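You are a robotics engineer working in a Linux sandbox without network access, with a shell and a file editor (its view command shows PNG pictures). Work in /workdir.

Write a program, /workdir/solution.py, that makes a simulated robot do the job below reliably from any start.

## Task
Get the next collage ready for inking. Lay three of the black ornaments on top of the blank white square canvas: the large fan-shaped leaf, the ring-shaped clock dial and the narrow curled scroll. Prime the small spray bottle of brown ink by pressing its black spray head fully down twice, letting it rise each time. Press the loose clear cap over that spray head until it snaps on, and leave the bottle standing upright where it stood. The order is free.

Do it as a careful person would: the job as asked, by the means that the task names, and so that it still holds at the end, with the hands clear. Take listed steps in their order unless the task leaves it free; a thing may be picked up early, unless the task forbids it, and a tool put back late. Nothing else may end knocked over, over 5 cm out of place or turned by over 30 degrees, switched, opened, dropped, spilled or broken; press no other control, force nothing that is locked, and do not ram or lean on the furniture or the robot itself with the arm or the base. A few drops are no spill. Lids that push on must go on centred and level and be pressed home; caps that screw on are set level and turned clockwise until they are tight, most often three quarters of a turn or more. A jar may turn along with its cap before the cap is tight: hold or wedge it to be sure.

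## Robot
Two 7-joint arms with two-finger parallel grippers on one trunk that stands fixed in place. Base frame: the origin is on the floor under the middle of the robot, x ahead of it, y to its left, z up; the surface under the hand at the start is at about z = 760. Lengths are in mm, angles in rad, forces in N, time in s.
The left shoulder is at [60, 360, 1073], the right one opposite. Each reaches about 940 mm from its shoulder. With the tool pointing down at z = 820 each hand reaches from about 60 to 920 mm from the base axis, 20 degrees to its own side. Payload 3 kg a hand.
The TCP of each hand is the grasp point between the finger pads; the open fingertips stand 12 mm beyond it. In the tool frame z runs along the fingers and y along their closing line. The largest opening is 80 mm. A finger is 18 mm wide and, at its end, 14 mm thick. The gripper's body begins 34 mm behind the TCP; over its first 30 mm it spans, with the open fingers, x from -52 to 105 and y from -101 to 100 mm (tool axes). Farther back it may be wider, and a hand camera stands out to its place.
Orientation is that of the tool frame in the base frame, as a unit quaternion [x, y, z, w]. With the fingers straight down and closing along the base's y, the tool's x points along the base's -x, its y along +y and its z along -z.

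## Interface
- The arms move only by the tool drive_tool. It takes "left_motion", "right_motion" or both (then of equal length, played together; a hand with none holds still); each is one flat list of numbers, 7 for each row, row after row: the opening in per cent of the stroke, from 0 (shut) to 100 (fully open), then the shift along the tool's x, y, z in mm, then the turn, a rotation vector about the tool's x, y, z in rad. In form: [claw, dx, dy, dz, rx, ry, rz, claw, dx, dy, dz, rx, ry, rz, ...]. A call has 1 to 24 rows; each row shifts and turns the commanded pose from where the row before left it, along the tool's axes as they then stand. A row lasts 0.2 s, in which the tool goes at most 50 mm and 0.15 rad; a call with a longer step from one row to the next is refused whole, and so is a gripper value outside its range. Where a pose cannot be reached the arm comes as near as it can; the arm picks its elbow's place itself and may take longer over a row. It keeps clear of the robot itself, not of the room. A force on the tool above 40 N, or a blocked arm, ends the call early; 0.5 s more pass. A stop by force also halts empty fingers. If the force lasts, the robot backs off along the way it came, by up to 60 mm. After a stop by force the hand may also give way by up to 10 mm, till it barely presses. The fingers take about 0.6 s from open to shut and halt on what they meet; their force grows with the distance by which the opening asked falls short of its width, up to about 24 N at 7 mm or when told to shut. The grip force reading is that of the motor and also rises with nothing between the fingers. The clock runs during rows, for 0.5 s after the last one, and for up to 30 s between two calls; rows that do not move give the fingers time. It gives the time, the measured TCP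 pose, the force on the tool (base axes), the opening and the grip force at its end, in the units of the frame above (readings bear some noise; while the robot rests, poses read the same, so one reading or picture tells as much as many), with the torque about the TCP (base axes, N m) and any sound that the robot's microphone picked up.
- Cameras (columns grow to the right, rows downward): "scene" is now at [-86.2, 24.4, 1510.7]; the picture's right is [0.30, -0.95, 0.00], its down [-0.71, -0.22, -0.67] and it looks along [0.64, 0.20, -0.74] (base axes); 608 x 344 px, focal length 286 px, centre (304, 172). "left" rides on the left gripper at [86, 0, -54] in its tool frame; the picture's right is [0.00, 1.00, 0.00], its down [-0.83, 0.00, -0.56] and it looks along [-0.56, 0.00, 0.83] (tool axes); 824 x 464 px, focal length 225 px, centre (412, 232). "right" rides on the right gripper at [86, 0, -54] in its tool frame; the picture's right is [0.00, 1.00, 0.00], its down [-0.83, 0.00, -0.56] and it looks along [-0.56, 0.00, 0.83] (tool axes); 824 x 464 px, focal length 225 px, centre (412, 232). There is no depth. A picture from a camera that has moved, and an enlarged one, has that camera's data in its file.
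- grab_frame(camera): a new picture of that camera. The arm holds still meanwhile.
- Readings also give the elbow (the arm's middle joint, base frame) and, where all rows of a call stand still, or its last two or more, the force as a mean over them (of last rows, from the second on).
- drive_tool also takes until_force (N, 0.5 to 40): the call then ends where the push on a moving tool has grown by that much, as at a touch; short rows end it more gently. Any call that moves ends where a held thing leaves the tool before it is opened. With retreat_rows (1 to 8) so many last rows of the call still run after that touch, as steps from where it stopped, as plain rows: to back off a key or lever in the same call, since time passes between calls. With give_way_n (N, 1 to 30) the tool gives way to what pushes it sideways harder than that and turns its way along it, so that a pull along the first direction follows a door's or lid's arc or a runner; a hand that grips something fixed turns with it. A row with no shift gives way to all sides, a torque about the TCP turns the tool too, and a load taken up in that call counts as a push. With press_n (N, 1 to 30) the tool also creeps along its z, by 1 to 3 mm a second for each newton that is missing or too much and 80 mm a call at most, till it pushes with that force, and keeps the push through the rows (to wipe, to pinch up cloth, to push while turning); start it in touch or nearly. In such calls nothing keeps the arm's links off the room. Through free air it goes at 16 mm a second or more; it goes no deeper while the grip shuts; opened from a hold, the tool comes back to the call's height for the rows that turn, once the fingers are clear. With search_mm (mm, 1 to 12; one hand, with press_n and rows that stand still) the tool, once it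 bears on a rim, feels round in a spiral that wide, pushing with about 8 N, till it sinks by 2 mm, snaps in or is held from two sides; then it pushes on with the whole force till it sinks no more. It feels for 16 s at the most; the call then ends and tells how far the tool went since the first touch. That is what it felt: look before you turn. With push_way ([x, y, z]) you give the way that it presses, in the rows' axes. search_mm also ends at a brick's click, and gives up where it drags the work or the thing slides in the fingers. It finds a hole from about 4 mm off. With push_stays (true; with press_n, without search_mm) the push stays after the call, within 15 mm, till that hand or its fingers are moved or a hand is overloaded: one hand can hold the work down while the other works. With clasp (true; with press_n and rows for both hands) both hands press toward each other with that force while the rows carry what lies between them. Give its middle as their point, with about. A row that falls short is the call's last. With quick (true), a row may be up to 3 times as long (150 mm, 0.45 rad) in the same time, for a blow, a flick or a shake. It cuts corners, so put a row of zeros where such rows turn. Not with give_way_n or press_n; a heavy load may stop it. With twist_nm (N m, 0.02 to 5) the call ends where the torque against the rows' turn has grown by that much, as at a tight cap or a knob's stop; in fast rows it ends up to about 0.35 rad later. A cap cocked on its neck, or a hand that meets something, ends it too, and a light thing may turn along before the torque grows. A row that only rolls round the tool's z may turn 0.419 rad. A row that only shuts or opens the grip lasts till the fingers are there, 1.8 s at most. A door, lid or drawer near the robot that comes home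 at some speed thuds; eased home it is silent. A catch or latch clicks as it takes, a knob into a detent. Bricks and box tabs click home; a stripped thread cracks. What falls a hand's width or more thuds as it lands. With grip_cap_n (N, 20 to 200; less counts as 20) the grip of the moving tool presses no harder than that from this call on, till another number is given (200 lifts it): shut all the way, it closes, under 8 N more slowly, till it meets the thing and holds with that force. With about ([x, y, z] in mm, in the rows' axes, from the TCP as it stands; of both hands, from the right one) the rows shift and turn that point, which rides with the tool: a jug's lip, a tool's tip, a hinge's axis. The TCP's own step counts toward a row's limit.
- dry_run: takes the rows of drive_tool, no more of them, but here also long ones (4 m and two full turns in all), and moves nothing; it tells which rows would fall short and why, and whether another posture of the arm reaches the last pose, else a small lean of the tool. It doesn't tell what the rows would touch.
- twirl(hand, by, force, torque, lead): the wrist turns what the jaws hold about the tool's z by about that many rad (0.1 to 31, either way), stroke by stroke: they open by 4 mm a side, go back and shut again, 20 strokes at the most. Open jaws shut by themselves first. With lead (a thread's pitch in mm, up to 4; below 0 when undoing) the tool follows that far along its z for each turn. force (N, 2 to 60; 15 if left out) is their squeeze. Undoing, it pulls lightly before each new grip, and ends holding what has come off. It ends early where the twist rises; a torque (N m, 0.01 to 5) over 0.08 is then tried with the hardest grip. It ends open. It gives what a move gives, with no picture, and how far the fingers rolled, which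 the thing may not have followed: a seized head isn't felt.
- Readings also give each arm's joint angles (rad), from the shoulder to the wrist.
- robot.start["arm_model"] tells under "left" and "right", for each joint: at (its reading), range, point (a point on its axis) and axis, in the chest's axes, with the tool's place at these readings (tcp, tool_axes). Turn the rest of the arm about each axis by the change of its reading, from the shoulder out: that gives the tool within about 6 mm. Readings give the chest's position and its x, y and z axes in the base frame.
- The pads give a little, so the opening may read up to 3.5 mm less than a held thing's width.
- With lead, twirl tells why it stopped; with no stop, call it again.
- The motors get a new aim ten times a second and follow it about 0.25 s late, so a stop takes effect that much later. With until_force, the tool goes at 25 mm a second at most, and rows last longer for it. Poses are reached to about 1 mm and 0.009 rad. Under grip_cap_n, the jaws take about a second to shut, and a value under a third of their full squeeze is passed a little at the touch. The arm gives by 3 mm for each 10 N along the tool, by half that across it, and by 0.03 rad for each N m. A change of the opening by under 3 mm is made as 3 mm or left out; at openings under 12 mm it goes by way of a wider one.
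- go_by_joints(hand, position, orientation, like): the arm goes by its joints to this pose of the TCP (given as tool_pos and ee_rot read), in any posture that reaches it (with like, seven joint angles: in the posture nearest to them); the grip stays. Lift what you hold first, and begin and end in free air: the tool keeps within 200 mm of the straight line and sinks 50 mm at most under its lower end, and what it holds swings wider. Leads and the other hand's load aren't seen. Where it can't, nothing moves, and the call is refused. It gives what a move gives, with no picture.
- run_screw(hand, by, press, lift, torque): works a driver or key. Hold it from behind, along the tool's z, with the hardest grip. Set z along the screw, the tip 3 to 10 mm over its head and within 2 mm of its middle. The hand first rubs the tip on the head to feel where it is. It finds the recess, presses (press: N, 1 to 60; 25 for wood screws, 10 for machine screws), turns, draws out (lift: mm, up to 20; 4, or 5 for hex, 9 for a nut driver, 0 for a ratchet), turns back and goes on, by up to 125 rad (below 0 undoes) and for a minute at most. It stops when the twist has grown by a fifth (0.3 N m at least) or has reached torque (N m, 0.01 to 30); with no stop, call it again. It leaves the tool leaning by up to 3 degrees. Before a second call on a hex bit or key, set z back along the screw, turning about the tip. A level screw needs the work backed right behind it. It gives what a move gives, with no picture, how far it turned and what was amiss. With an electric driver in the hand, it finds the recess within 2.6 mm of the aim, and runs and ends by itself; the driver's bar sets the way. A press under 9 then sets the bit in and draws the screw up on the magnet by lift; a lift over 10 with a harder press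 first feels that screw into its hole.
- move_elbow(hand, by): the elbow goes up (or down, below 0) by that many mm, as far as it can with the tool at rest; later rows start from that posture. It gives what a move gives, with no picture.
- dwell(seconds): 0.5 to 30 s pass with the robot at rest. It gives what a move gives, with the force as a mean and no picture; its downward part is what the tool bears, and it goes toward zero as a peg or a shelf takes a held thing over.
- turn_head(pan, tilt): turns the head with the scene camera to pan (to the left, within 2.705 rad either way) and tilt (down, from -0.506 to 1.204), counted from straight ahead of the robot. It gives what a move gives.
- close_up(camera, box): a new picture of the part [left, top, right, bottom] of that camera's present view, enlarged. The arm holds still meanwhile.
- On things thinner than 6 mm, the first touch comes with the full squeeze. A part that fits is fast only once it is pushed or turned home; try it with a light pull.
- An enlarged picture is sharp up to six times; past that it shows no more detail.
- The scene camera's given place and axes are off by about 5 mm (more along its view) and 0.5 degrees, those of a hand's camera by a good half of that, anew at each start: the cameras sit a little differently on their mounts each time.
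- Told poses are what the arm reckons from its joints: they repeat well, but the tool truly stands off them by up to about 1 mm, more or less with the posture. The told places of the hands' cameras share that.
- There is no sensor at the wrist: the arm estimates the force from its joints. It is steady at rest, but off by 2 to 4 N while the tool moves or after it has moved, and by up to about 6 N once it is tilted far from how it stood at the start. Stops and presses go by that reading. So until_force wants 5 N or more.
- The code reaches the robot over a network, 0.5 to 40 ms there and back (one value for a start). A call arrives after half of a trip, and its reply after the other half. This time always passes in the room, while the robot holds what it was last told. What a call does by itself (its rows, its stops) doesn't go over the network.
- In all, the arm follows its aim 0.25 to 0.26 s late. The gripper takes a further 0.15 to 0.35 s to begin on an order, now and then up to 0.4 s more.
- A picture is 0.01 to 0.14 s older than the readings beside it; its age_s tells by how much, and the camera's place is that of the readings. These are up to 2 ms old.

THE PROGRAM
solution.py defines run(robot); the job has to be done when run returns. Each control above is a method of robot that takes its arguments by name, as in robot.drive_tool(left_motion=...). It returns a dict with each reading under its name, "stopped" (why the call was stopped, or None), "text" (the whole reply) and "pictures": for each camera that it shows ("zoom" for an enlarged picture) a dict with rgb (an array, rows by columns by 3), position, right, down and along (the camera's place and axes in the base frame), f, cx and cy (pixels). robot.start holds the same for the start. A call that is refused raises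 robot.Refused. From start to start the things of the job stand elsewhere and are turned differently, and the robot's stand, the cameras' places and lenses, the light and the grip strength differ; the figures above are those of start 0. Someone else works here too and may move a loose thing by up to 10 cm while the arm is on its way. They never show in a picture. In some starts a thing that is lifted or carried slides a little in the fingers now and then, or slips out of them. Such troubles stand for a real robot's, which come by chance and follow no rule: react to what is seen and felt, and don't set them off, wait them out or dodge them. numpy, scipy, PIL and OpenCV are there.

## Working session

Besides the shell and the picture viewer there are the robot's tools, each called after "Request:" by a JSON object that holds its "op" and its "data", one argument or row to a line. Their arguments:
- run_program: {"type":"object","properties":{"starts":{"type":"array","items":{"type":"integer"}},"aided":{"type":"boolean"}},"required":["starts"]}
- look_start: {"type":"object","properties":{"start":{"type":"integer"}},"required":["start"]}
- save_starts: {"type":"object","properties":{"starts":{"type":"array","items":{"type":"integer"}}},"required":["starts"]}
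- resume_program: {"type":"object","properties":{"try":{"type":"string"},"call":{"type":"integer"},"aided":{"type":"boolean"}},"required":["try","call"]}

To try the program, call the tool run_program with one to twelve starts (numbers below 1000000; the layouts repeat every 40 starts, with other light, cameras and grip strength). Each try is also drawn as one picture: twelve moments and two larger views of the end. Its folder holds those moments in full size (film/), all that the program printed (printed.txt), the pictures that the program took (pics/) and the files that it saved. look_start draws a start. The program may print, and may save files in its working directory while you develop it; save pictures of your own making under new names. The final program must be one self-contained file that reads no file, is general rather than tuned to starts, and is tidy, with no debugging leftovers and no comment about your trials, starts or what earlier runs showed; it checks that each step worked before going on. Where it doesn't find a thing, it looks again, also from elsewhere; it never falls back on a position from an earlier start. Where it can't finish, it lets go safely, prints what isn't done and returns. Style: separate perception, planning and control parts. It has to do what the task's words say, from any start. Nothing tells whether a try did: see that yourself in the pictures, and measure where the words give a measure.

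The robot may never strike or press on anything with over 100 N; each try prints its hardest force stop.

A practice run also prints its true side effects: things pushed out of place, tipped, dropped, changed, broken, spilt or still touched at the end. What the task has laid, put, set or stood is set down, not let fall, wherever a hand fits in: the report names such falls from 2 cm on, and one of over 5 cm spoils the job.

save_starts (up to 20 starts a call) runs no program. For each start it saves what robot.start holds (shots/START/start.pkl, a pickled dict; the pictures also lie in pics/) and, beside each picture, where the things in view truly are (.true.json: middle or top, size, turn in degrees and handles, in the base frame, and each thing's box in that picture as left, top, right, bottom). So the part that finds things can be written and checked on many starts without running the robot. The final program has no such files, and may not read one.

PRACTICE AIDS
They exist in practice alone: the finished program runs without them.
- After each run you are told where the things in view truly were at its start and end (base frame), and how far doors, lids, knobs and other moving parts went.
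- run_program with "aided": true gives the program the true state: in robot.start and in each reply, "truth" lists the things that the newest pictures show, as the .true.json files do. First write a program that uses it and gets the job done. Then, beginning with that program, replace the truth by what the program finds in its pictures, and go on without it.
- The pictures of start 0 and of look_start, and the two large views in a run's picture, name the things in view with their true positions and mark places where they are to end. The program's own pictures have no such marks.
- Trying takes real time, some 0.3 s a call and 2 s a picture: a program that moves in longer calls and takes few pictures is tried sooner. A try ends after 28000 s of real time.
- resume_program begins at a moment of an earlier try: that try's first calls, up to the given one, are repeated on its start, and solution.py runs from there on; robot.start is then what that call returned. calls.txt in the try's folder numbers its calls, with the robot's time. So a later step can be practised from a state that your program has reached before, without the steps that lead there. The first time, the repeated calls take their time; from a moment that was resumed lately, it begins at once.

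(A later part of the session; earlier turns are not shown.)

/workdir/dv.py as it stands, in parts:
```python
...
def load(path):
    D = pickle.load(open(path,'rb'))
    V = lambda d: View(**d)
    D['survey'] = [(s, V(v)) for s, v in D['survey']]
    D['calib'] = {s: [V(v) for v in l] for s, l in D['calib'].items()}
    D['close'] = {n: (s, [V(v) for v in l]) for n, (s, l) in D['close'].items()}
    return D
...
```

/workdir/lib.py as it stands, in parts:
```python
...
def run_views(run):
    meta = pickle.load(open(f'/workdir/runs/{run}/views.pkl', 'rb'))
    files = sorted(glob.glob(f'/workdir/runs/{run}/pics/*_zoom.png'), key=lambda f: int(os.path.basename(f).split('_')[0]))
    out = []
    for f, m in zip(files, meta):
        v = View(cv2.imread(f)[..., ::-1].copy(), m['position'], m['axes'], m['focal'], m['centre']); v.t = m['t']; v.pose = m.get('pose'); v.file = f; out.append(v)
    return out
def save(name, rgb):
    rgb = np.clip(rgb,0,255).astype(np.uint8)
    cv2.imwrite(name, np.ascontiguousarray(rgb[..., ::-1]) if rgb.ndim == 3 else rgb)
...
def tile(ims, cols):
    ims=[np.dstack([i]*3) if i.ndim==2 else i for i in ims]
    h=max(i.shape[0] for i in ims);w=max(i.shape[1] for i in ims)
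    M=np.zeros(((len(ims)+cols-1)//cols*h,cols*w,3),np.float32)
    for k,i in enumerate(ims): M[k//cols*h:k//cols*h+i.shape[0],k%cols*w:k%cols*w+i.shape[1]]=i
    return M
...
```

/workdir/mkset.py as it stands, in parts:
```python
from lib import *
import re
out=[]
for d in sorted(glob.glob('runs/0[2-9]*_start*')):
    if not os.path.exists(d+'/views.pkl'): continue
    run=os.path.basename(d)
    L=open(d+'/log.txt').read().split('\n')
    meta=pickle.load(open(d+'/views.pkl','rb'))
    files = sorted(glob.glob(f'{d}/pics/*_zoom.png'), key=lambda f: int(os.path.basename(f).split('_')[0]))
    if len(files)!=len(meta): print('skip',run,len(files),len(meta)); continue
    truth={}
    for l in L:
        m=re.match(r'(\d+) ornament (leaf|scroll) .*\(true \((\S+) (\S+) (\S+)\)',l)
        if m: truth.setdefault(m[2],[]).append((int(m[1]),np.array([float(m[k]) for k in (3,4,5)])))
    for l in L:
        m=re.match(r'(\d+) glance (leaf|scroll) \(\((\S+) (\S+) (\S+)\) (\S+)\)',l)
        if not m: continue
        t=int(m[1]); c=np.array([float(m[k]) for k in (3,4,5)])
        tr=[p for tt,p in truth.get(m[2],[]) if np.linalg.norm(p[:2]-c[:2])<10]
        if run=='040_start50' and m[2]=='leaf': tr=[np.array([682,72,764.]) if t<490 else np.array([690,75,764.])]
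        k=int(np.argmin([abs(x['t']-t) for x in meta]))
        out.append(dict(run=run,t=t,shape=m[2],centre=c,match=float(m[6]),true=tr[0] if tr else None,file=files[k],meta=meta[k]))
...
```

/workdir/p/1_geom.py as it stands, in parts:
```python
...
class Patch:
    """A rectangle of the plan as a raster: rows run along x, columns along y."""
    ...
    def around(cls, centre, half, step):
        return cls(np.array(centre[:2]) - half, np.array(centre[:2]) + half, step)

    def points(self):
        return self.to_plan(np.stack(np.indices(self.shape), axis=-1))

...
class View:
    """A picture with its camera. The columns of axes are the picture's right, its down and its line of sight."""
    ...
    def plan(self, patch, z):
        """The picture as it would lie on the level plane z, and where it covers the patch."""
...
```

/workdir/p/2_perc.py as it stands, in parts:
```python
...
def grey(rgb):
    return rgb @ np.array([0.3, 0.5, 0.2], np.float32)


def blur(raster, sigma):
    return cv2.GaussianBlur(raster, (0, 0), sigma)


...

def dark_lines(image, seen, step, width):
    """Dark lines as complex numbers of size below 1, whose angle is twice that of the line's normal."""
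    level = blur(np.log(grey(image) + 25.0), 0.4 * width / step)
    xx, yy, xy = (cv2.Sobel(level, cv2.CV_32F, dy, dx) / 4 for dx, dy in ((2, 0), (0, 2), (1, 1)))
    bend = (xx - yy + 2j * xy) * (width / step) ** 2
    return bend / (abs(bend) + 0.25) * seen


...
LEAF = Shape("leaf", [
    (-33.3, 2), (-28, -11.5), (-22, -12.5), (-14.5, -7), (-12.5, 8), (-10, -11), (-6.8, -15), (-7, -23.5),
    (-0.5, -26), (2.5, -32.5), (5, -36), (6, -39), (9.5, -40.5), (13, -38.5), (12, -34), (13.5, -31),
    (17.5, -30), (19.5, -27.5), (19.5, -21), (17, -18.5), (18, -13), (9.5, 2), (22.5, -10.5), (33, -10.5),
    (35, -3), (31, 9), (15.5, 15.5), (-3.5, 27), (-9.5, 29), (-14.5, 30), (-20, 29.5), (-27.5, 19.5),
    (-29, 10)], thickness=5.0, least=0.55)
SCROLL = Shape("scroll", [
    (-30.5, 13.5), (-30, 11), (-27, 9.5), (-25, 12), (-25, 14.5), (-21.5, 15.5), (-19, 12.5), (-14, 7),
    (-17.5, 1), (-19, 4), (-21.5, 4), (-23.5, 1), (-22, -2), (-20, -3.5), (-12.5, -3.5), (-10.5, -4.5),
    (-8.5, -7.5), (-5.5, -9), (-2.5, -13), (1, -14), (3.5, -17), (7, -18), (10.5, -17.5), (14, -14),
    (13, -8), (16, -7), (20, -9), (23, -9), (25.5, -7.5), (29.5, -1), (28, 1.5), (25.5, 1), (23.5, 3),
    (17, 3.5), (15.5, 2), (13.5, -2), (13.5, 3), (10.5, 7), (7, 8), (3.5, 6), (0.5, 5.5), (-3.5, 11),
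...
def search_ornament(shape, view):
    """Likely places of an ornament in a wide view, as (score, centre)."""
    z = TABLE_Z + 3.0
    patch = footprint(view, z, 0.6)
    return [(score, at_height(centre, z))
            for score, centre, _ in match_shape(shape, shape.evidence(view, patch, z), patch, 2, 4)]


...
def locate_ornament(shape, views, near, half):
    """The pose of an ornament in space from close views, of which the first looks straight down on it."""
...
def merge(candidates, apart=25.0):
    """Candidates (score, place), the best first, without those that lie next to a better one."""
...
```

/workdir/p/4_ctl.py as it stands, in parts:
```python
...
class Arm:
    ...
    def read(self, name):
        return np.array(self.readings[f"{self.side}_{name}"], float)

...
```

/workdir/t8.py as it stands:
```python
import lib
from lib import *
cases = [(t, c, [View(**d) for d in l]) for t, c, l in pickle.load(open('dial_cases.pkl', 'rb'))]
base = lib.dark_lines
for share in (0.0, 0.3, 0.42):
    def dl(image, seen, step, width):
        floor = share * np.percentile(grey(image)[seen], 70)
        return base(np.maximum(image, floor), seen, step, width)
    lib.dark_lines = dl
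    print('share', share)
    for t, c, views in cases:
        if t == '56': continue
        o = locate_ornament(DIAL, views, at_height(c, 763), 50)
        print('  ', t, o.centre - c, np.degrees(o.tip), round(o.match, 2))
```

```bash
cd /workdir; cat > t9.py <<'E'
from lib import *
D=[o for o in pickle.load(open('glances.pkl','rb')) if o['true'] is not None and o['true'][2]<768]
seen_k=set(); rows=[]
for o in D:
    key=(o['run'].split('start')[1],o['shape'],o['meta']['pose'][0] if o['meta'].get('pose') else '')
    if key in seen_k and '50' not in key: continue
    if o['run'].startswith('030_start11'): continue
    seen_k.add(key)
    m=o['meta']; v=View(cv2.imread(o['file'])[...,::-1].copy(),m['position'],m['axes'],m['focal'],m['centre'])
    shape=LEAF if o['shape']=='leaf' else SCROLL
    patch=Patch.around(o['true'],58,0.3)
    im,seen=v.plan(patch,763)
    sm=blur(im,1.0); level=grey(sm)
    P=patch.points(); r=np.linalg.norm(P-o['true'][:2],axis=-1)
    light = seen & (level >= np.percentile(level[seen], 70))
    neutral = light & (sm[..., 0] > 0.85 * sm[..., 2])
    white=np.median(sm[neutral],axis=0) if neutral.sum()>50 else np.ones(3)
    dark=sm.max(-1)<0.4*white.max()
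    inside=dark&(r<(12 if shape is LEAF else 6)); outside=dark&(r>(44 if shape is LEAF else 34))&seen
    W=lambda x:(x[...,0]-x[...,2])/(x.mean(-1)+0.05*white.mean())
    unsat=seen&(sm.max(-1)<245)&(level>0.7*white.max())&(sm[...,0]>0.85*sm[...,2])
    un=np.median(sm[unsat],axis=0) if unsat.sum()>20 else np.zeros(3)
    print(o['run'][4:],o['t'],o['shape'][:2],key[2][:1],'m %.2f'%o['match'],'white',white.round().astype(int),'w %.2f'%W(white),'unsat %.2f'%W(un),unsat.sum(),'plastic',np.median(sm[inside],axis=0).round().astype(int),'%.2f'%np.median(W(sm[inside])),'ink',np.median(sm[outside],axis=0).round().astype(int) if outside.sum()>20 else '', '%.2f'%np.median(W(sm[outside])) if outside.sum()>20 else '')
E
python t9.py
```

```text
start1 182 le l m 0.56 white [255 255 247] w 0.03 unsat 0.17 11062 plastic [39 35 31] 0.16 ink [43 36 30] 0.28
start1 201 sc l m 0.80 white [255 249 229] w 0.10 unsat 0.17 20441 plastic [28 25 22] 0.15 ink [41 34 29] 0.28
start12 204 le l m 0.86 white [205 202 197] w 0.04 unsat 0.05 85610 plastic [26 25 24] 0.04 ink [33 29 27] 0.15
start12 222 sc l m 0.77 white [202 199 194] w 0.04 unsat 0.06 98661 plastic [20 19 18] 0.03 ink [31 28 26] 0.15
start2 211 le l m 0.87 white [254 245 241] w 0.05 unsat 0.08 46141 plastic [31 30 29] 0.05 ink [39 35 32] 0.15
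start2 230 sc l m 0.73 white [231 222 216] w 0.06 unsat 0.07 100151 plastic [22 21 21] 0.04 ink [33 30 28] 0.16
start9 213 le l m 0.89 white [226 224 217] w 0.04 unsat 0.05 85770 plastic [25 25 24] 0.01 ink [30 28 26] 0.12
start9 241 sc r m 0.64 white [227 229 222] w 0.02 unsat 0.03 98896 plastic [23 24 23] -0.01 ink [34 33 31] 0.08
start16 236 le l m 0.85 white [213 201 192] w 0.10 unsat 0.11 88422 plastic [26 24 23] 0.07 ink [32 28 25] 0.19
start16 264 sc r m 0.73 white [213 202 195] w 0.08 unsat 0.10 100318 plastic [21 20 19] 0.05 ink [31 28 26] 0.17
start52 225 le l m 0.85 white [255 255 254] w 0.00 unsat 0.06 10671 plastic [41 39 39] 0.04 ink [44 38 35] 0.16
start52 243 sc l m 0.82 white [254 254 254] w 0.00 unsat 0.06 18118 plastic [30 28 28] 0.04 ink [43 38 35] 0.16
start0 187 le l m 0.88 white [243 237 234] w 0.03 unsat 0.05 74302 plastic [30 29 29] 0.02 ink [41 38 37] 0.11
start0 206 sc l m 0.69 white [233 227 224] w 0.04 unsat 0.05 96320 plastic [23 22 22] 0.01 ink [34 31 30] 0.12
start3 185 le l m 0.88 white [243 240 239] w 0.02 unsat 0.03 85755 plastic [30 30 31] -0.03 ink [36 33 32] 0.08
start3 205 sc l m 0.61 white [231 228 226] w 0.02 unsat 0.04 97045 plastic [23 23 23] -0.00 ink [37 35 34] 0.07
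start5 186 le l m 0.90 white [211 213 216] w -0.02 unsat -0.01 85418 plastic [24 25 26] -0.06 ink [31 30 29] 0.06
start5 205 sc l m 0.65 white [221 223 226] w -0.02 unsat -0.01 96884 plastic [21 21 22] -0.04 ink [32 31 30] 0.06
start6 184 le l m 0.86 white [248 243 237] w 0.04 unsat 0.07 52348 plastic [32 32 31] 0.04 ink [39 35 32] 0.16
start6 204 sc l m 0.77 white [236 231 225] w 0.05 unsat 0.06 101183 plastic [25 24 23] 0.04 ink [37 33 31] 0.16
start7 186 le l m 0.85 white [255 253 238] w 0.06 unsat 0.11 42446 plastic [33 33 30] 0.07 ink [40 36 31] 0.19
start7 205 sc l m 0.80 white [255 254 240] w 0.06 unsat 0.11 41984 plastic [27 26 24] 0.07 ink [40 37 33] 0.18
start8 183 le l m 0.84 white [255 250 246] w 0.03 unsat 0.10 35337 plastic [34 32 31] 0.07 ink [42 36 33] 0.18
start8 202 sc l m 0.73 white [235 225 219] w 0.07 unsat 0.09 92114 plastic [23 22 21] 0.05 ink [42 37 35] 0.15
start10 190 le l m 0.67 white [220 211 198] w 0.10 unsat 0.13 82844 plastic [27 24 22] 0.16 ink [38 32 27] 0.26
start10 210 sc l m 0.76 white [224 214 199] w 0.12 unsat 0.14 101177 plastic [22 20 17] 0.15 ink [33 27 23] 0.29
start11 185 le r m 0.82 white [228 224 223] w 0.02 unsat 0.04 90470 plastic [27 26 26] 0.03 ink [33 30 27] 0.14
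start11 199 sc r m 0.76 white [211 207 205] w 0.03 unsat 0.04 102244 plastic [20 19 18] 0.03 ink [31 27 25] 0.15
start11 549 le l m 0.84 white [222 208 195] w 0.12 unsat 0.14 86741 plastic [26 23 22] 0.11 ink [36 30 26] 0.22
start13 216 le l m 0.78 white [245 234 219] w 0.11 unsat 0.14 62736 plastic [32 29 26] 0.14 ink [38 32 27] 0.25
start13 236 sc l m 0.77 white [244 231 216] w 0.12 unsat 0.14 80287 plastic [25 23 21] 0.12 ink [38 32 28] 0.25
start14 259 le l m 0.84 white [183 176 167] w 0.08 unsat 0.09 79593 plastic [18 17 17] 0.05 ink [28 26 24] 0.15
start14 280 sc l m 0.69 white [194 187 178] w 0.08 unsat 0.09 94876 plastic [15 15 14] 0.06 ink [25 22 20] 0.17
start15 194 le l m 0.86 white [242 230 221] w 0.09 unsat 0.11 82420 plastic [28 26 25] 0.08 ink [42 37 34] 0.18
start15 208 sc l m 0.79 white [254 250 240] w 0.06 unsat 0.12 44551 plastic [27 25 24] 0.07 ink [39 35 31] 0.19
start17 193 le l m 0.84 white [209 198 185] w 0.12 unsat 0.14 85817 plastic [23 21 19] 0.10 ink [31 26 22] 0.22
start17 207 sc l m 0.76 white [210 197 184] w 0.12 unsat 0.14 99020 plastic [19 17 16] 0.10 ink [29 25 22] 0.22
start18 196 le l m 0.87 white [243 235 225] w 0.07 unsat 0.09 75789 plastic [29 28 26] 0.06 ink [34 30 27] 0.17
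start18 216 sc l m 0.74 white [217 210 199] w 0.08 unsat 0.09 96339 plastic [18 18 17] 0.06 ink [29 26 23] 0.17
start19 202 le l m 0.83 white [247 238 226] w 0.09 unsat 0.12 55878 plastic [28 26 24] 0.09 ink [34 30 26] 0.18
start19 217 sc l m 0.74 white [222 213 201] w 0.09 unsat 0.11 93707 plastic [19 18 16] 0.08 ink [29 25 22] 0.19
start41 185 le l m 0.87 white [222 217 206] w 0.07 unsat 0.08 88802 plastic [27 27 25] 0.04 ink [33 30 26] 0.16
start41 204 sc l m 0.72 white [218 213 202] w 0.07 unsat 0.09 98506 plastic [21 20 19] 0.05 ink [31 29 26] 0.16
start42 193 le l m 0.84 white [230 221 214] w 0.07 unsat 0.08 84106 plastic [28 26 25] 0.08 ink [36 31 27] 0.20
start42 212 sc l m 0.80 white [242 231 223] w 0.08 unsat 0.09 91175 plastic [25 23 22] 0.07 ink [36 32 29] 0.20
start44 220 le l m 0.82 white [229 225 221] w 0.03 unsat 0.05 83448 plastic [29 28 29] 0.01 ink [40 37 35] 0.13
start44 239 sc l m 0.68 white [240 235 232] w 0.03 unsat 0.05 95971 plastic [25 24 24] 0.03 ink [35 32 30] 0.13
start56 244 le l m 0.85 white [204 197 188] w 0.08 unsat 0.09 88520 plastic [23 22 21] 0.05 ink [30 27 24] 0.16
start56 271 sc r m 0.72 white [208 200 189] w 0.09 unsat 0.10 99098 plastic [20 19 18] 0.06 ink [31 28 25] 0.17
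start11 684 sc l m 0.79 white [227 212 199] w 0.12 unsat 0.12 63256 plastic [21 19 17] 0.12 ink [25 21 18] 0.24
start45 183 le l m 0.89 white [249 244 240] w 0.04 unsat 0.05 53078 plastic [31 30 31] -0.00 ink [37 33 31] 0.12
start45 203 sc l m 0.66 white [252 246 244] w 0.03 unsat 0.05 63089 plastic [24 24 24] 0.00 ink [37 34 32] 0.12
start46 202 le l m 0.74 white [255 255 246] w 0.03 unsat 0.13 15637 plastic [39 37 33] 0.12 ink [44 38 32] 0.23
start46 223 sc l m 0.81 white [254 246 230] w 0.10 unsat 0.13 53395 plastic [29 27 24] 0.11 ink [42 37 31] 0.23
start47 202 le l m 0.89 white [169 167 165] w 0.02 unsat 0.04 85880 plastic [18 18 18] -0.01 ink [24 23 21] 0.10
start47 221 sc l m 0.68 white [194 191 189] w 0.03 unsat 0.04 99420 plastic [16 16 17] -0.00 ink [28 26 25] 0.11
start48 185 le l m 0.86 white [234 231 227] w 0.03 unsat 0.04 86604 plastic [29 28 28] 0.03 ink [35 32 29] 0.15
start48 205 sc l m 0.70 white [233 229 224] w 0.04 unsat 0.05 93984 plastic [24 23 23] 0.03 ink [42 39 37] 0.12
start49 216 le l m 0.86 white [219 213 207] w 0.05 unsat 0.07 87527 plastic [25 24 23] 0.05 ink [33 29 26] 0.15
start49 245 sc r m 0.77 white [240 221 201] w 0.17 unsat 0.19 81898 plastic [24 22 19] 0.15 ink [36 30 25] 0.27
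start51 187 le r m 0.70 white [255 255 255] w 0.00 unsat 0.12 10576 plastic [42 38 36] 0.12 ink [46 38 33] 0.23
start51 200 sc r m 0.80 white [255 255 249] w 0.02 unsat 0.13 15125 plastic [32 29 27] 0.11 ink [43 36 32] 0.23
start51 325 le l m 0.79 white [254 254 251] w 0.01 unsat 0.11 16845 plastic [35 33 30] 0.11 ink [42 36 30] 0.22
start53 198 le l m 0.86 white [206 199 193] w 0.06 unsat 0.08 83264 plastic [25 24 23] 0.05 ink [34 30 28] 0.16
start53 218 sc l m 0.73 white [185 178 172] w 0.07 unsat 0.09 94708 plastic [15 14 14] 0.05 ink [25 23 21] 0.17
start50 179 le l m 0.13 white [255 255 255] w 0.00 unsat 0.15 11280 plastic [43 39 33] 0.20 ink [50 42 33] 0.31
start50 221 le l m 0.12 white [255 255 255] w 0.00 unsat 0.14 10995 plastic [45 42 34] 0.20 ink [51 43 34] 0.31
start50 437 sc l m 0.20 white [255 255 255] w 0.00 unsat 0.15 9523 plastic [36 33 27] 0.18 ink [48 40 31] 0.33
start50 451 sc l m 0.44 white [255 255 243] w 0.05 unsat 0.18 12640 plastic [31 28 23] 0.19 ink [43 36 28] 0.33
start50 574 le l m 0.15 white [255 255 255] w 0.00 unsat 0.15 10688 plastic [43 39 32] 0.21 ink [49 40 30] 0.34
start50 616 le l m 0.12 white [255 255 255] w 0.00 unsat 0.15 10295 plastic [42 39 32] 0.21 ink [47 39 29] 0.34
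start50 825 sc l m 0.32 white [255 255 248] w 0.02 unsat 0.18 10969 plastic [33 30 25] 0.18 ink [44 37 28] 0.34
start50 839 sc l m 0.69 white [255 254 224] w 0.12 unsat 0.19 27526 plastic [29 26 22] 0.19 ink [41 34 26] 0.33
start54 182 le l m 0.82 white [196 184 174] w 0.11 unsat 0.13 81703 plastic [22 20 19] 0.12 ink [32 28 25] 0.22
start54 202 sc l m 0.80 white [215 202 191] w 0.12 unsat 0.13 97616 plastic [20 19 17] 0.11 ink [32 27 24] 0.24
start55 193 le l m 0.84 white [222 213 204] w 0.08 unsat 0.09 81697 plastic [23 22 22] 0.04 ink [36 32 29] 0.16
start55 207 sc l m 0.67 white [228 219 210] w 0.08 unsat 0.09 97092 plastic [21 20 19] 0.05 ink [32 29 26] 0.16
start57 192 le l m 0.88 white [191 191 187] w 0.02 unsat 0.03 89131 plastic [20 20 20] -0.00 ink [28 26 24] 0.11
start57 206 sc l m 0.68 white [177 177 174] w 0.02 unsat 0.04 100548 plastic [15 16 15] -0.01 ink [23 22 20] 0.10
start58 191 le l m 0.74 white [254 250 233] w 0.08 unsat 0.15 24345 plastic [33 30 27] 0.13 ink [38 32 26] 0.26
start58 210 sc l m 0.78 white [254 249 232] w 0.09 unsat 0.14 26141 plastic [27 24 22] 0.13 ink [38 32 27] 0.26
start91 213 le r m 0.86 white [248 249 241] w 0.03 unsat 0.05 60586 plastic [33 34 33] -0.00 ink [42 40 36] 0.11
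start91 227 sc r m 0.66 white [249 250 242] w 0.03 unsat 0.05 72067 plastic [28 28 28] 0.00 ink [40 38 35] 0.11
start92 184 le l m 0.84 white [230 219 204] w 0.11 unsat 0.13 83859 plastic [28 27 24] 0.10 ink [35 31 26] 0.21
start92 203 sc l m 0.76 white [211 201 186] w 0.12 unsat 0.13 95333 plastic [18 17 16] 0.10 ink [30 27 23] 0.22
```

```bash
cd /workdir; cat > t9.py <<'E'
import lib
from lib import *
old=black_plastic
def make(lo,hi):
    def black_plastic(image, seen, step):
        smooth = blur(image, max(0.3 / step, 0.7))
        level = grey(smooth)
        white = max(np.percentile(level[seen], 85), 1.0)
        paper = seen & ndimage.binary_dilation(level > 0.9 * white, iterations=4) & (level > 0.65 * white)
        paper &= (smooth.max(axis=-1) < 248.0) & (smooth[..., 0] > 0.85 * smooth[..., 2])
        cast = np.median(smooth[paper] / level[paper, None], axis=0) if paper.sum() > 0.003 * seen.sum() else 1.0
        shade = smooth / (white * cast)
        dark = np.clip((0.5 - shade.max(axis=-1)) / 0.22, 0, 1)
        warmth = (shade[..., 0] - shade[..., 2]) / (shade.mean(axis=-1) + 0.05)
        plastic = (dark * np.interp(warmth, [-0.45, -0.22, lo, hi], [0, 1, 1, 0]) * seen).astype(np.float32)
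        strongest = ndimage.maximum_filter(blur(plastic, 2.0 / step), int(50 / step))
        return np.minimum(plastic / np.maximum(0.9 * strongest, 0.3), 1.0)
    return black_plastic
lib.log=lambda *a:None
D=pickle.load(open('glances.pkl','rb'))
seen_k=set(); R=[]
for o in D:
    key=(o['run'].split('start')[1],o['shape'],o['meta']['pose'][0] if o['meta'].get('pose') else '', None if o['true'] is None else o['true'][2]>770, o['true'] is None and tuple((o['centre'][:2]//40)))
    if key in seen_k and '50' not in key: continue
    seen_k.add(key)
    if o['true'] is not None and o['match']>0.8 and len(R)%3 and '50' not in key: R.append(None); continue
    m=o['meta']; v=View(cv2.imread(o['file'])[...,::-1].copy(),m['position'],m['axes'],m['focal'],m['centre'])
    shape=LEAF if o['shape']=='leaf' else SCROLL
    near=o['centre'] if o['true'] is None else o['true']
    res=[]
    for f in (old,make(-0.02,0.19),make(-0.04,0.15),make(-0.05,0.12)):
        lib.black_plastic=f
        g=locate_ornament(shape,[v],near,58.0); res.append(g.match if g else 0)
    R.append((o['shape'],o['true'] is not None,o['true'] is not None and o['true'][2]>770,res))
    if o['true'] is None or min(res)<0.62: print(o['run'],o['t'],o['shape'],o['true'],np.array(res),flush=True)
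R=[r for r in R if r]
for s in ('leaf','scroll'):
    for c in (False,True):
        A=np.array([r[3] for r in R if r[0]==s and r[1] and r[2]==c]); print(s,c,len(A),'min',A.min(0),'p10',np.percentile(A,10,axis=0),'med',np.median(A,axis=0))
E
time python t9.py
```

```text
022_start1 182 leaf [682. 122. 764.] [0.56 0.81 0.76 0.7 ]
022_start12 295 leaf None [0.23 0.23 0.22 0.15]
022_start12 354 scroll None [0.41 0.42 0.39 0.39]
022_start9 524 scroll None [0.45 0.45 0.45 0.44]
030_start11 511 scroll None [0.26 0.29 0.18 0.12]
030_start11 525 scroll [700. -58. 763.] [0.26 0.28 0.16 0.11]
030_start11 551 scroll None [0.41 0.42 0.41 0.4 ]
030_start11 574 scroll None [0.42 0.42 0.43 0.43]
030_start11 718 scroll None [0.29 0.3  0.2  0.15]
030_start11 725 scroll None [0.34 0.32 0.3  0.27]
030_start11 873 scroll None [0.28 0.28 0.19 0.16]
030_start11 1180 scroll None [0.26 0.24 0.23 0.23]
032_start3 205 scroll [700.  -8. 763.] [0.61 0.6  0.65 0.7 ]
033_start10 190 leaf [682.  72. 764.] [0.67 0.7  0.61 0.5 ]
033_start10 210 scroll [700.  -8. 763.] [0.76 0.77 0.7  0.61]
033_start13 397 scroll [333. 388. 781.] [0.55 0.55 0.51 0.47]
033_start13 521 scroll None [0.56 0.56 0.51 0.48]
038_start11 573 leaf None [0.32 0.32 0.28 0.28]
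040_start50 179 leaf [682.  72. 764.] [0.12 0.69 0.58 0.44]
040_start50 221 leaf [682.  72. 764.] [0.12 0.69 0.57 0.4 ]
040_start50 437 scroll [700.  -8. 763.] [0.2  0.75 0.67 0.56]
040_start50 451 scroll [700.  -8. 763.] [0.44 0.77 0.71 0.63]
040_start50 574 leaf [690.  75. 764.] [0.15 0.61 0.51 0.4 ]
040_start50 616 leaf [690.  75. 764.] [0.12 0.6  0.49 0.37]
040_start50 825 scroll [700.  -8. 763.] [0.31 0.77 0.7  0.62]
040_start91 352 leaf None [0.16 0.16 0.16 0.16]
040_start91 484 scroll None [0.24 0.23 0.23 0.23]
040_start91 499 scroll None [0.39 0.38 0.38 0.38]
040_start92 441 leaf None [0.34 0.34 0.33 0.33]
040_start92 503 scroll None [0.41 0.32 0.33 0.33]
leaf False 22 min [0.12 0.6  0.49 0.37] p10 [0.13 0.69 0.57 0.4 ] med [0.79 0.83 0.8  0.76]
leaf True 12 min [0.76 0.77 0.73 0.69] p10 [0.86 0.86 0.81 0.75] med [0.91 0.92 0.86 0.82]
scroll False 40 min [0.2  0.28 0.16 0.11] p10 [0.59 0.64 0.7  0.62] med [0.73 0.73 0.77 0.78]
scroll True 15 min [0.55 0.55 0.51 0.47] p10 [0.71 0.8  0.72 0.65] med [0.88 0.88 0.82 0.78]
real	1m27.681s
user	1m25.745s
sys	0m2.424s
```

```bash
cd /workdir; python - <<'E'
s=open('t9.py').read()
s=s.replace("lib.log=lambda","""def make2(lo,hi,sig=2.0,norm=True):
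    def black_plastic(image, seen, step):
        smooth = blur(image, max(0.3 / step, 0.7))
        level = grey(smooth)
        white = max(np.percentile(level[seen], 85), 1.0)
        paper = seen & ndimage.binary_dilation(level > 0.9 * white, iterations=4) & (level > 0.65 * white)
        paper &= (smooth.max(axis=-1) < 248.0) & (smooth[..., 0] > 0.85 * smooth[..., 2])
        cast = np.median(smooth[paper] / level[paper, None], axis=0) if paper.sum() > 0.003 * seen.sum() else 1.0
        shade = smooth / (white * cast)
        warmth = (shade[..., 0] - shade[..., 2]) / (shade.mean(axis=-1) + 0.05)
        dark = (np.clip((0.5 - shade.max(axis=-1)) / 0.22, 0, 1) * np.clip((warmth + 0.45) / 0.23, 0, 1) * seen).astype(np.float32)
        coolest = ndimage.minimum_filter(0.08 + blur((dark * (warmth - 0.08)).astype(np.float32), sig / step), int(50 / step))
        plastic = (dark * np.interp(warmth - np.clip(coolest, -0.06, 0.08), [lo, hi], [1, 0])).astype(np.float32)
        if not norm: return plastic
        strongest = ndimage.maximum_filter(blur(plastic, 2.0 / step), int(50 / step))
        return np.minimum(plastic / np.maximum(0.9 * strongest, 0.3), 1.0)
    return black_plastic
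lib.log=lambda""")
s=s.replace("(old,make(-0.02,0.19),make(-0.04,0.15),make(-0.05,0.12))","(make(-0.02,0.19),make2(0.03,0.16),make2(0.03,0.16,norm=False),make2(0.05,0.15,norm=False),make2(0.03,0.14,3.0,norm=False))")
open('t9.py','w').write(s)
E
time python t9.py
```

```text
022_start12 295 leaf None [0.23 0.26 0.21 0.22 0.21]
022_start12 354 scroll None [0.42 0.46 0.44 0.46 0.46]
022_start9 524 scroll None [0.45 0.45 0.44 0.44 0.44]
030_start11 511 scroll None [0.29 0.32 0.27 0.3  0.26]
030_start11 525 scroll [700. -58. 763.] [0.28 0.35 0.28 0.32 0.27]
030_start11 551 scroll None [0.42 0.42 0.4  0.41 0.4 ]
030_start11 574 scroll None [0.42 0.44 0.43 0.44 0.44]
030_start11 718 scroll None [0.3  0.37 0.3  0.33 0.28]
030_start11 725 scroll None [0.32 0.29 0.21 0.23 0.23]
030_start11 873 scroll None [0.28 0.31 0.28 0.31 0.26]
030_start11 1180 scroll None [0.24 0.23 0.18 0.18 0.19]
032_start3 205 scroll [700.  -8. 763.] [0.6  0.74 0.73 0.77 0.78]
033_start13 397 scroll [333. 388. 781.] [0.55 0.56 0.54 0.57 0.57]
033_start13 521 scroll None [0.56 0.55 0.52 0.55 0.55]
038_start11 573 leaf None [0.32 0.29 0.27 0.28 0.29]
040_start50 574 leaf [690.  75. 764.] [0.61 0.71 0.65 0.69 0.66]
040_start50 616 leaf [690.  75. 764.] [0.6  0.73 0.67 0.71 0.68]
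040_start91 352 leaf None [0.16 0.16 0.15 0.15 0.15]
040_start91 484 scroll None [0.23 0.23 0.16 0.16 0.16]
040_start91 499 scroll None [0.38 0.38 0.37 0.37 0.37]
040_start92 441 leaf None [0.34 0.32 0.3  0.31 0.29]
040_start92 503 scroll None [0.32 0.32 0.29 0.3  0.29]
leaf False 22 min [0.6  0.71 0.65 0.69 0.66] p10 [0.69 0.8  0.75 0.79 0.77] med [0.83 0.87 0.84 0.88 0.85]
leaf True 12 min [0.77 0.8  0.77 0.8  0.78] p10 [0.86 0.87 0.83 0.87 0.85] med [0.92 0.91 0.88 0.92 0.89]
scroll False 40 min [0.28 0.35 0.28 0.32 0.27] p10 [0.64 0.77 0.77 0.8  0.8 ] med [0.73 0.83 0.8  0.84 0.84]
scroll True 15 min [0.55 0.56 0.54 0.57 0.57] p10 [0.8  0.85 0.8  0.84 0.81] med [0.88 0.88 0.83 0.88 0.85]
real	1m55.493s
user	1m52.537s
sys	0m3.621s
```

```bash
cd /workdir; python - <<'E'
s=open('t9.py').read()
s=s[:s.index("D=pickle.load")]
s+='''
import re
D=pickle.load(open('glances.pkl','rb'))
runs={}
for o in D:
    if o['true'] is not None and o['true'][2]<768: runs.setdefault(o['run'],{}).setdefault(o['shape'],o['true'])
R=[]
for run in ['040_start50','033_start10','032_start3','032_start5','040_start58','038_start46','038_start51','030_start52','033_start14','038_start47','040_start57','022_start1','038_start49','033_start13']:
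    V=[v for v in run_views(run) if abs(v.position[2]-1180)<8][:6]
    for name,c in runs[run].items():
        shape=LEAF if name=='leaf' else SCROLL
        res=[]
        for f in (old,make2(0.03,0.16),make2(0.05,0.15,norm=False)):
            lib.black_plastic=f
            cs=merge([x for v in V for x in search_ornament(shape,v)])
            good=max([s for s,p in cs if np.linalg.norm(p[:2]-c[:2])<15],default=0); bad=max([s for s,p in cs if np.linalg.norm(p[:2]-c[:2])>=15],default=0)
            res+= [good,bad]
        print(run,name,len(V),np.array(res),flush=True); R.append(res)
print(np.mean(R,0))
'''
open('t8.py','w').write(s)
E
time python t8.py
```

```text
040_start50 leaf 6 [0.57 0.36 0.62 0.37 0.6  0.37]
040_start50 scroll 6 [0.55 0.38 0.65 0.39 0.64 0.39]
033_start10 leaf 6 [0.59 0.34 0.63 0.36 0.62 0.36]
033_start10 scroll 6 [0.56 0.39 0.63 0.39 0.63 0.39]
032_start3 leaf 6 [0.8  0.35 0.79 0.35 0.81 0.35]
032_start3 scroll 6 [0.49 0.44 0.65 0.45 0.68 0.45]
032_start5 leaf 6 [0.76 0.4  0.77 0.39 0.78 0.39]
032_start5 scroll 6 [0.56 0.42 0.71 0.44 0.73 0.44]
040_start58 leaf 6 [0.53 0.37 0.64 0.37 0.63 0.37]
040_start58 scroll 6 [0.61 0.39 0.65 0.38 0.65 0.39]
038_start46 leaf 6 [0.68 0.35 0.73 0.36 0.73 0.36]
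038_start46 scroll 6 [0.6  0.41 0.64 0.4  0.66 0.4 ]
038_start51 leaf 6 [0.66 0.35 0.73 0.36 0.73 0.37]
038_start51 scroll 6 [0.66 0.41 0.7  0.4  0.72 0.4 ]
030_start52 leaf 6 [0.67 0.39 0.74 0.37 0.74 0.37]
030_start52 scroll 6 [0.68 0.42 0.71 0.42 0.72 0.41]
033_start14 leaf 6 [0.71 0.37 0.69 0.37 0.69 0.37]
033_start14 scroll 6 [0.56 0.43 0.68 0.45 0.7  0.45]
038_start47 leaf 6 [0.76 0.39 0.77 0.37 0.77 0.37]
038_start47 scroll 6 [0.56 0.44 0.71 0.46 0.72 0.46]
040_start57 leaf 6 [0.75 0.35 0.76 0.34 0.76 0.34]
040_start57 scroll 6 [0.57 0.44 0.65 0.43 0.67 0.43]
022_start1 leaf 6 [0.61 0.36 0.68 0.36 0.67 0.37]
022_start1 scroll 6 [0.65 0.41 0.69 0.39 0.7  0.39]
038_start49 leaf 6 [0.68 0.37 0.7  0.36 0.71 0.36]
038_start49 scroll 6 [0.58 0.4  0.64 0.43 0.65 0.41]
033_start13 leaf 6 [0.57 0.37 0.64 0.37 0.63 0.38]
033_start13 scroll 6 [0.63 0.41 0.68 0.4  0.68 0.4 ]
[0.63 0.39 0.69 0.39 0.69 0.39]
real	8m48.910s
user	8m36.156s
sys	0m11.543s
```

```bash
cd /workdir; python - <<'E'
s=open('p/2_perc.py').read()
a=s.index("def black_plastic"); b=s.index("def dark_lines")
s=s[:a]+'''def against_white(image, seen):
    """An image in shares of the paper's white. The colour cast is read where the paper is not overexposed."""
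    level = grey(image)
    white = max(np.percentile(level[seen], 85), 1.0)
    paper = seen & ndimage.binary_dilation(level > 0.9 * white, iterations=4) & (level > 0.65 * white)
    paper &= (image.max(axis=-1) < 248.0) & (image[..., 0] > 0.85 * image[..., 2])
    cast = np.median(image[paper] / level[paper, None], axis=0) if paper.sum() > 0.003 * seen.sum() else 1.0
    return image / (white * cast)


def black_plastic(image, seen, step):
    """How much each place looks like black plastic, from 0 to 1. Ink is as dark, but browner."""
    shade = against_white(blur(image, max(0.3 / step, 0.7)), seen)
    brown = (shade[..., 0] - shade[..., 2]) / (shade.mean(axis=-1) + 0.05) - 0.08
    dark = np.interp(shade.max(axis=-1), [0.28, 0.5], [1, 0]) * np.interp(brown, [-0.53, -0.3], [0, 1]) * seen
    least_brown = ndimage.minimum_filter(blur(dark * brown, 2.0 / step), int(50 / step))
    return (dark * np.interp(brown - np.clip(least_brown, -0.14, 0.0), [0.05, 0.15], [1, 0])).astype(np.float32)


'''+s[b:]
open('p/2_perc.py','w').write(s)
E
cut -c1-200 runs/040_start91/log.txt | grep -v "stroke" | awk '$1>205 && $1<360'; echo; cut -c1-200 runs/040_start92/log.txt | grep -v "stroke" | awk '$1>200 && $1<330'
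```

```text
213 glance leaf ((680.82 26.38 763) 0.86)
217 ornament leaf ((680.70 26.41 761.89) (-1.16 1.02) 0.86) (true (681 22 764) -90 0)
217 search scroll ((0.53 (700 -58)) (0.43 (662 35)) (0.43 (607 -8)))
227 glance scroll ((700.63 -59.04 763) 0.66)
231 ornament scroll ((700.39 -58.83 762.28) (0.10 0.97) 0.65) (true (700 -58 763) -90 0)
231 search canvas ((0.85 (294 218)) (0.41 (755 -52)) (0.35 (782 296)))
246 canvas ((294.50 218.50 777) 84 0.83) (true (295 219 768) -96 0)
246 search dial ((0.51 (780 58)) (0.22 (835 -342)) (0.19 (579 129)))
268   covered 1.02
268 glance dial ((779.57 56.61 766.86) 0.60)
273   covered 1.02
273 ornament dial ((779.53 56.67 765.18) (2.83 -2.84) 0.59) (true (779 57 766) -78 5)
273   lies -11.82 0.07 -453.04 41.80
273 pick dial left (779.54 56.67 775.99) 4.71 0.00 57.58 20.32
280   covered 0.69
280 again (-0.63 0.35 -0.48) 0.57 0.59
285 touch (0.79 -1.12) 762.30 1.40
286   pinch 59.18 58.00 1.00 761.90 3.20
288   pinch 55.98 56.50 17.70 762.10 1.20
289   pinch 52.78 56.50 17.80 762.10 1.10
290   pinch 49.58 56.50 17.70 762.10 1.00
290 hold 746 ((543.56 15.66 775.41) (0.18 -0.24) (40.52 7.19))
310    [truth] acanthus leaf ornament (681 22 764) -> (686 24 764) 0
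310    [truth] clock dial ornament (779 57 766) -> (822 65 776) 11
310    [truth] scroll ornament (700 -58 763) -> (706 -56 763) 0
310   covered 0.13
310 slid 1.00 (-0.45 -2.52 7.07) (-0.17 -0.03) 0.41 None
322 lifted 56.50 17.60
322 place (326.54 178.93 789.30) 4.71 (0 0) 44.22 282.35
326    [truth] acanthus leaf ornament (686 24 764) -> (408 36 763) 0
326    [truth] clock dial ornament (822 65 776) -> (326 181 870) 9
326    [truth] scroll ornament (706 -56 763) -> (491 38 763) 1
326   shows 0.73
326   blank 2633.75 47.75
326 canvas doubted
329    [truth] clock dial ornament (326 181 870) -> (294 215 998) 10
329 canvas ((293.50 218.50 777) 84 0.74) (true (295 219 768) -96 0)
329 place (325.54 178.93 789.30) 4.71 (0 0) 43.40 282.35
336 down (-0.04 -0.13 3.20) 0.50 56.50
341    [truth] clock dial ornament (294 215 998) -> (324 181 783) 10
341 canvas ((294.50 219.50 777) 84 0.75) (true (295 219 768) -96 0)
344   covered 0.87
344 glance dial ((324.34 181.40 783.74) 0.69)
348   covered 0.88
348 ornament dial ((324.36 181.43 782.92) (-7.56 -5.98) 0.70) (true (324 181 783) -89 10)
348   lies 5.92 0.17 11.67 197.48
348   lies -15.11 0.03 -364.28 26.95
352 glance leaf ((690.17 46.34 761.89) 0.17)
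355 search leaf ((0.32 (533 280)) (0.32 (624 274)) (0.31 (578 241)))
355 search leaf ((0.75 (680 28)) (0.34 (602 -546)) (0.34 (199 117)))

203 glance scroll ((700.11 93.10 763) 0.76)
207 ornament scroll ((700.11 92.98 762.57) (-2.25 1.39) 0.76) (true (700 92 763) -90 0)
207 search canvas ((0.81 (359 140)) (0.44 (782 448)) (0.42 (755 162)))
212 canvas ((359 139.50 777) 18 0.66) (true (359 140 768) 107 0)
212 search dial ((0.39 (779 203)) (0.23 (836 -181)) (0.20 (562 -6)))
230   covered 1.02
230 glance dial ((775.11 203.91 773.26) 0.68)
234   covered 1.02
234 ornament dial ((775.43 203.90 772.61) (-0.59 8.72) 0.68) (true (776 203 773) -36 10)
234   lies -4.39 0.15 -369.42 37.30
234 pick dial left (775.43 203.90 783.41) 6.02 0.00 57.58 69.47
244   covered 1.04
244 again (-0.56 -0.02 1.30) 0.65 0.68
250 touch (0.93 0.32) 761.80 1.80
251   pinch 59.18 58.00 0.50 761.90 1.50
252   pinch 55.98 55.10 0.20 761.80 2.00
254   pinch 52.78 52.30 0.00 761.90 1.90
255   pinch 49.58 49.40 0.50 762.00 2.00
256   pinch 46.38 45.50 0.50 762.10 2.10
257 TROUBLE lay the fingers do not close on the dial
263    [truth] acanthus leaf ornament (681 172 764) -> (675 155 764) 0
263    [truth] clock dial ornament (776 203 773) -> (773 189 772) 15
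263    [truth] scroll ornament (700 92 763) -> (694 76 763) 0
263 canvas ((359 140.50 777) 18 0.81) (true (359 140 768) 107 0)
269   covered 1.08
269 glance dial ((772.56 189.29 772.38) 0.67)
273   covered 1.08
273 ornament dial ((772.43 189.18 771.51) (-7.80 11.75) 0.65) (true (773 189 772) -31 15)
273   lies -5.49 0.25 -361.21 30.22
273 pick dial left (772.43 189.18 782.31) 3.93 0.00 57.58 68.97
280   covered 1.06
280 again (0.41 0.29 1.34) 0.65 0.65
285 touch (0.86 -0.37) 762.30 2.60
286   pinch 59.18 57.70 0.10 762.40 2.30
288    !! left (772.90 189.20 774.70) stopped in row 2 (left hand): the held thing left the tool; the commanded pose is now the measured one ()
288   pinch 55.98 56.20 25.30 762.40 3.80
288 hold 0 None
289 lifted 56.20 25.80
289 place (382.11 185.86 789.30) 4.01 (0 0) 88.17 85.03
293    [truth] acanthus leaf ornament (675 155 764) -> (499 130 766) 4
293    [truth] clock dial ornament (773 189 772) -> (383 185 874) 16
293    [truth] scroll ornament (694 76 763) -> (547 145 764) 3
293   shows 0.29
293   blank 2562.00 0.00
297 down (0.29 -0.16 1.90) 1.50 56.20
302    [truth] acanthus leaf ornament (499 130 766) -> (490 103 766) 4
302    [truth] clock dial ornament (383 185 874) -> (389 266 770) 19
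302    [truth] scroll ornament (547 145 764) -> (532 92 763) 0
302 canvas ((357 139.50 777) 18 0.67) (true (358 140 768) 107 0)
305    [truth] acanthus leaf ornament (490 103 766) -> (485 97 766) 4
305    [truth] scroll ornament (532 92 763) -> (524 80 763) 0
305   covered 0.96
305 glance dial ((388.68 208.68 793) 0.10)
308 search dial ((0.37 (390 266)) (0.16 (566 -19)) (0.11 (688 -15)))
312   covered 1.06
312 glance dial ((389.81 266.09 768.63) 0.57)
316   covered 1.06
316 ornament dial ((389.48 266.08 770.72) (-8.89 -15.41) 0.56) (true (389 266 770) 4 19)
316   lies -6.28 0.31 -63.38 197.57
316 TROUBLE lay the dial does not lie flat on the canvas
321   covered 1.06
321 glance dial ((390.58 265.42 768.42) 0.55)
325   covered 1.06
325 ornament dial ((389.50 266.16 770.25) (-8.82 -15.24) 0.55) (true (389 266 770) 4 19)
325   lies -6.75 0.31 -63.46 197.57
325 pick dial left (389.51 266.16 781.05) 5.41 0.00 57.58 64.61
```

```bash
cd /workdir; cat > t9.py <<'E'
from lib import *
ims=[]
for run,ts in (('040_start91',(273,277,280,310)),('040_start92',(234,240,244,277))):
    V = run_views(run)
    print([round(v.t) for v in V if 225<v.t<330])
    for t in ts:
        v = min(V,key=lambda v:abs(v.t-t))
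        print(v.t, v.position)
        ims.append(cv2.resize(v.rgb,(824,464)))
save('v/a.png', cv2.resize(tile([ims[i] for i in (0,4,1,5,2,6,3,7)],2),None,fx=0.9,fy=0.9))
E
python t9.py
```

```text
[227, 229, 231, 246, 268, 270, 273, 276, 280, 310, 326, 329]
272.7 [799.21 -19.18 995.35]
276.0 [ 793.73   82.62 1104.55]
280.3 [777.83 146.73 918.85]
309.9 [810.61 155.47 835.89]
[230, 232, 234, 238, 244, 263, 269, 271, 273, 277, 280, 293, 302, 305, 308, 312, 314, 316, 321, 323, 325, 328]
233.9 [831.38 139.91 987.72]
237.5 [ 797.69  205.03 1098.21]
244.0 [692.13 225.8  918.91]
276.6 [ 798.59  189.63 1097.51]
```

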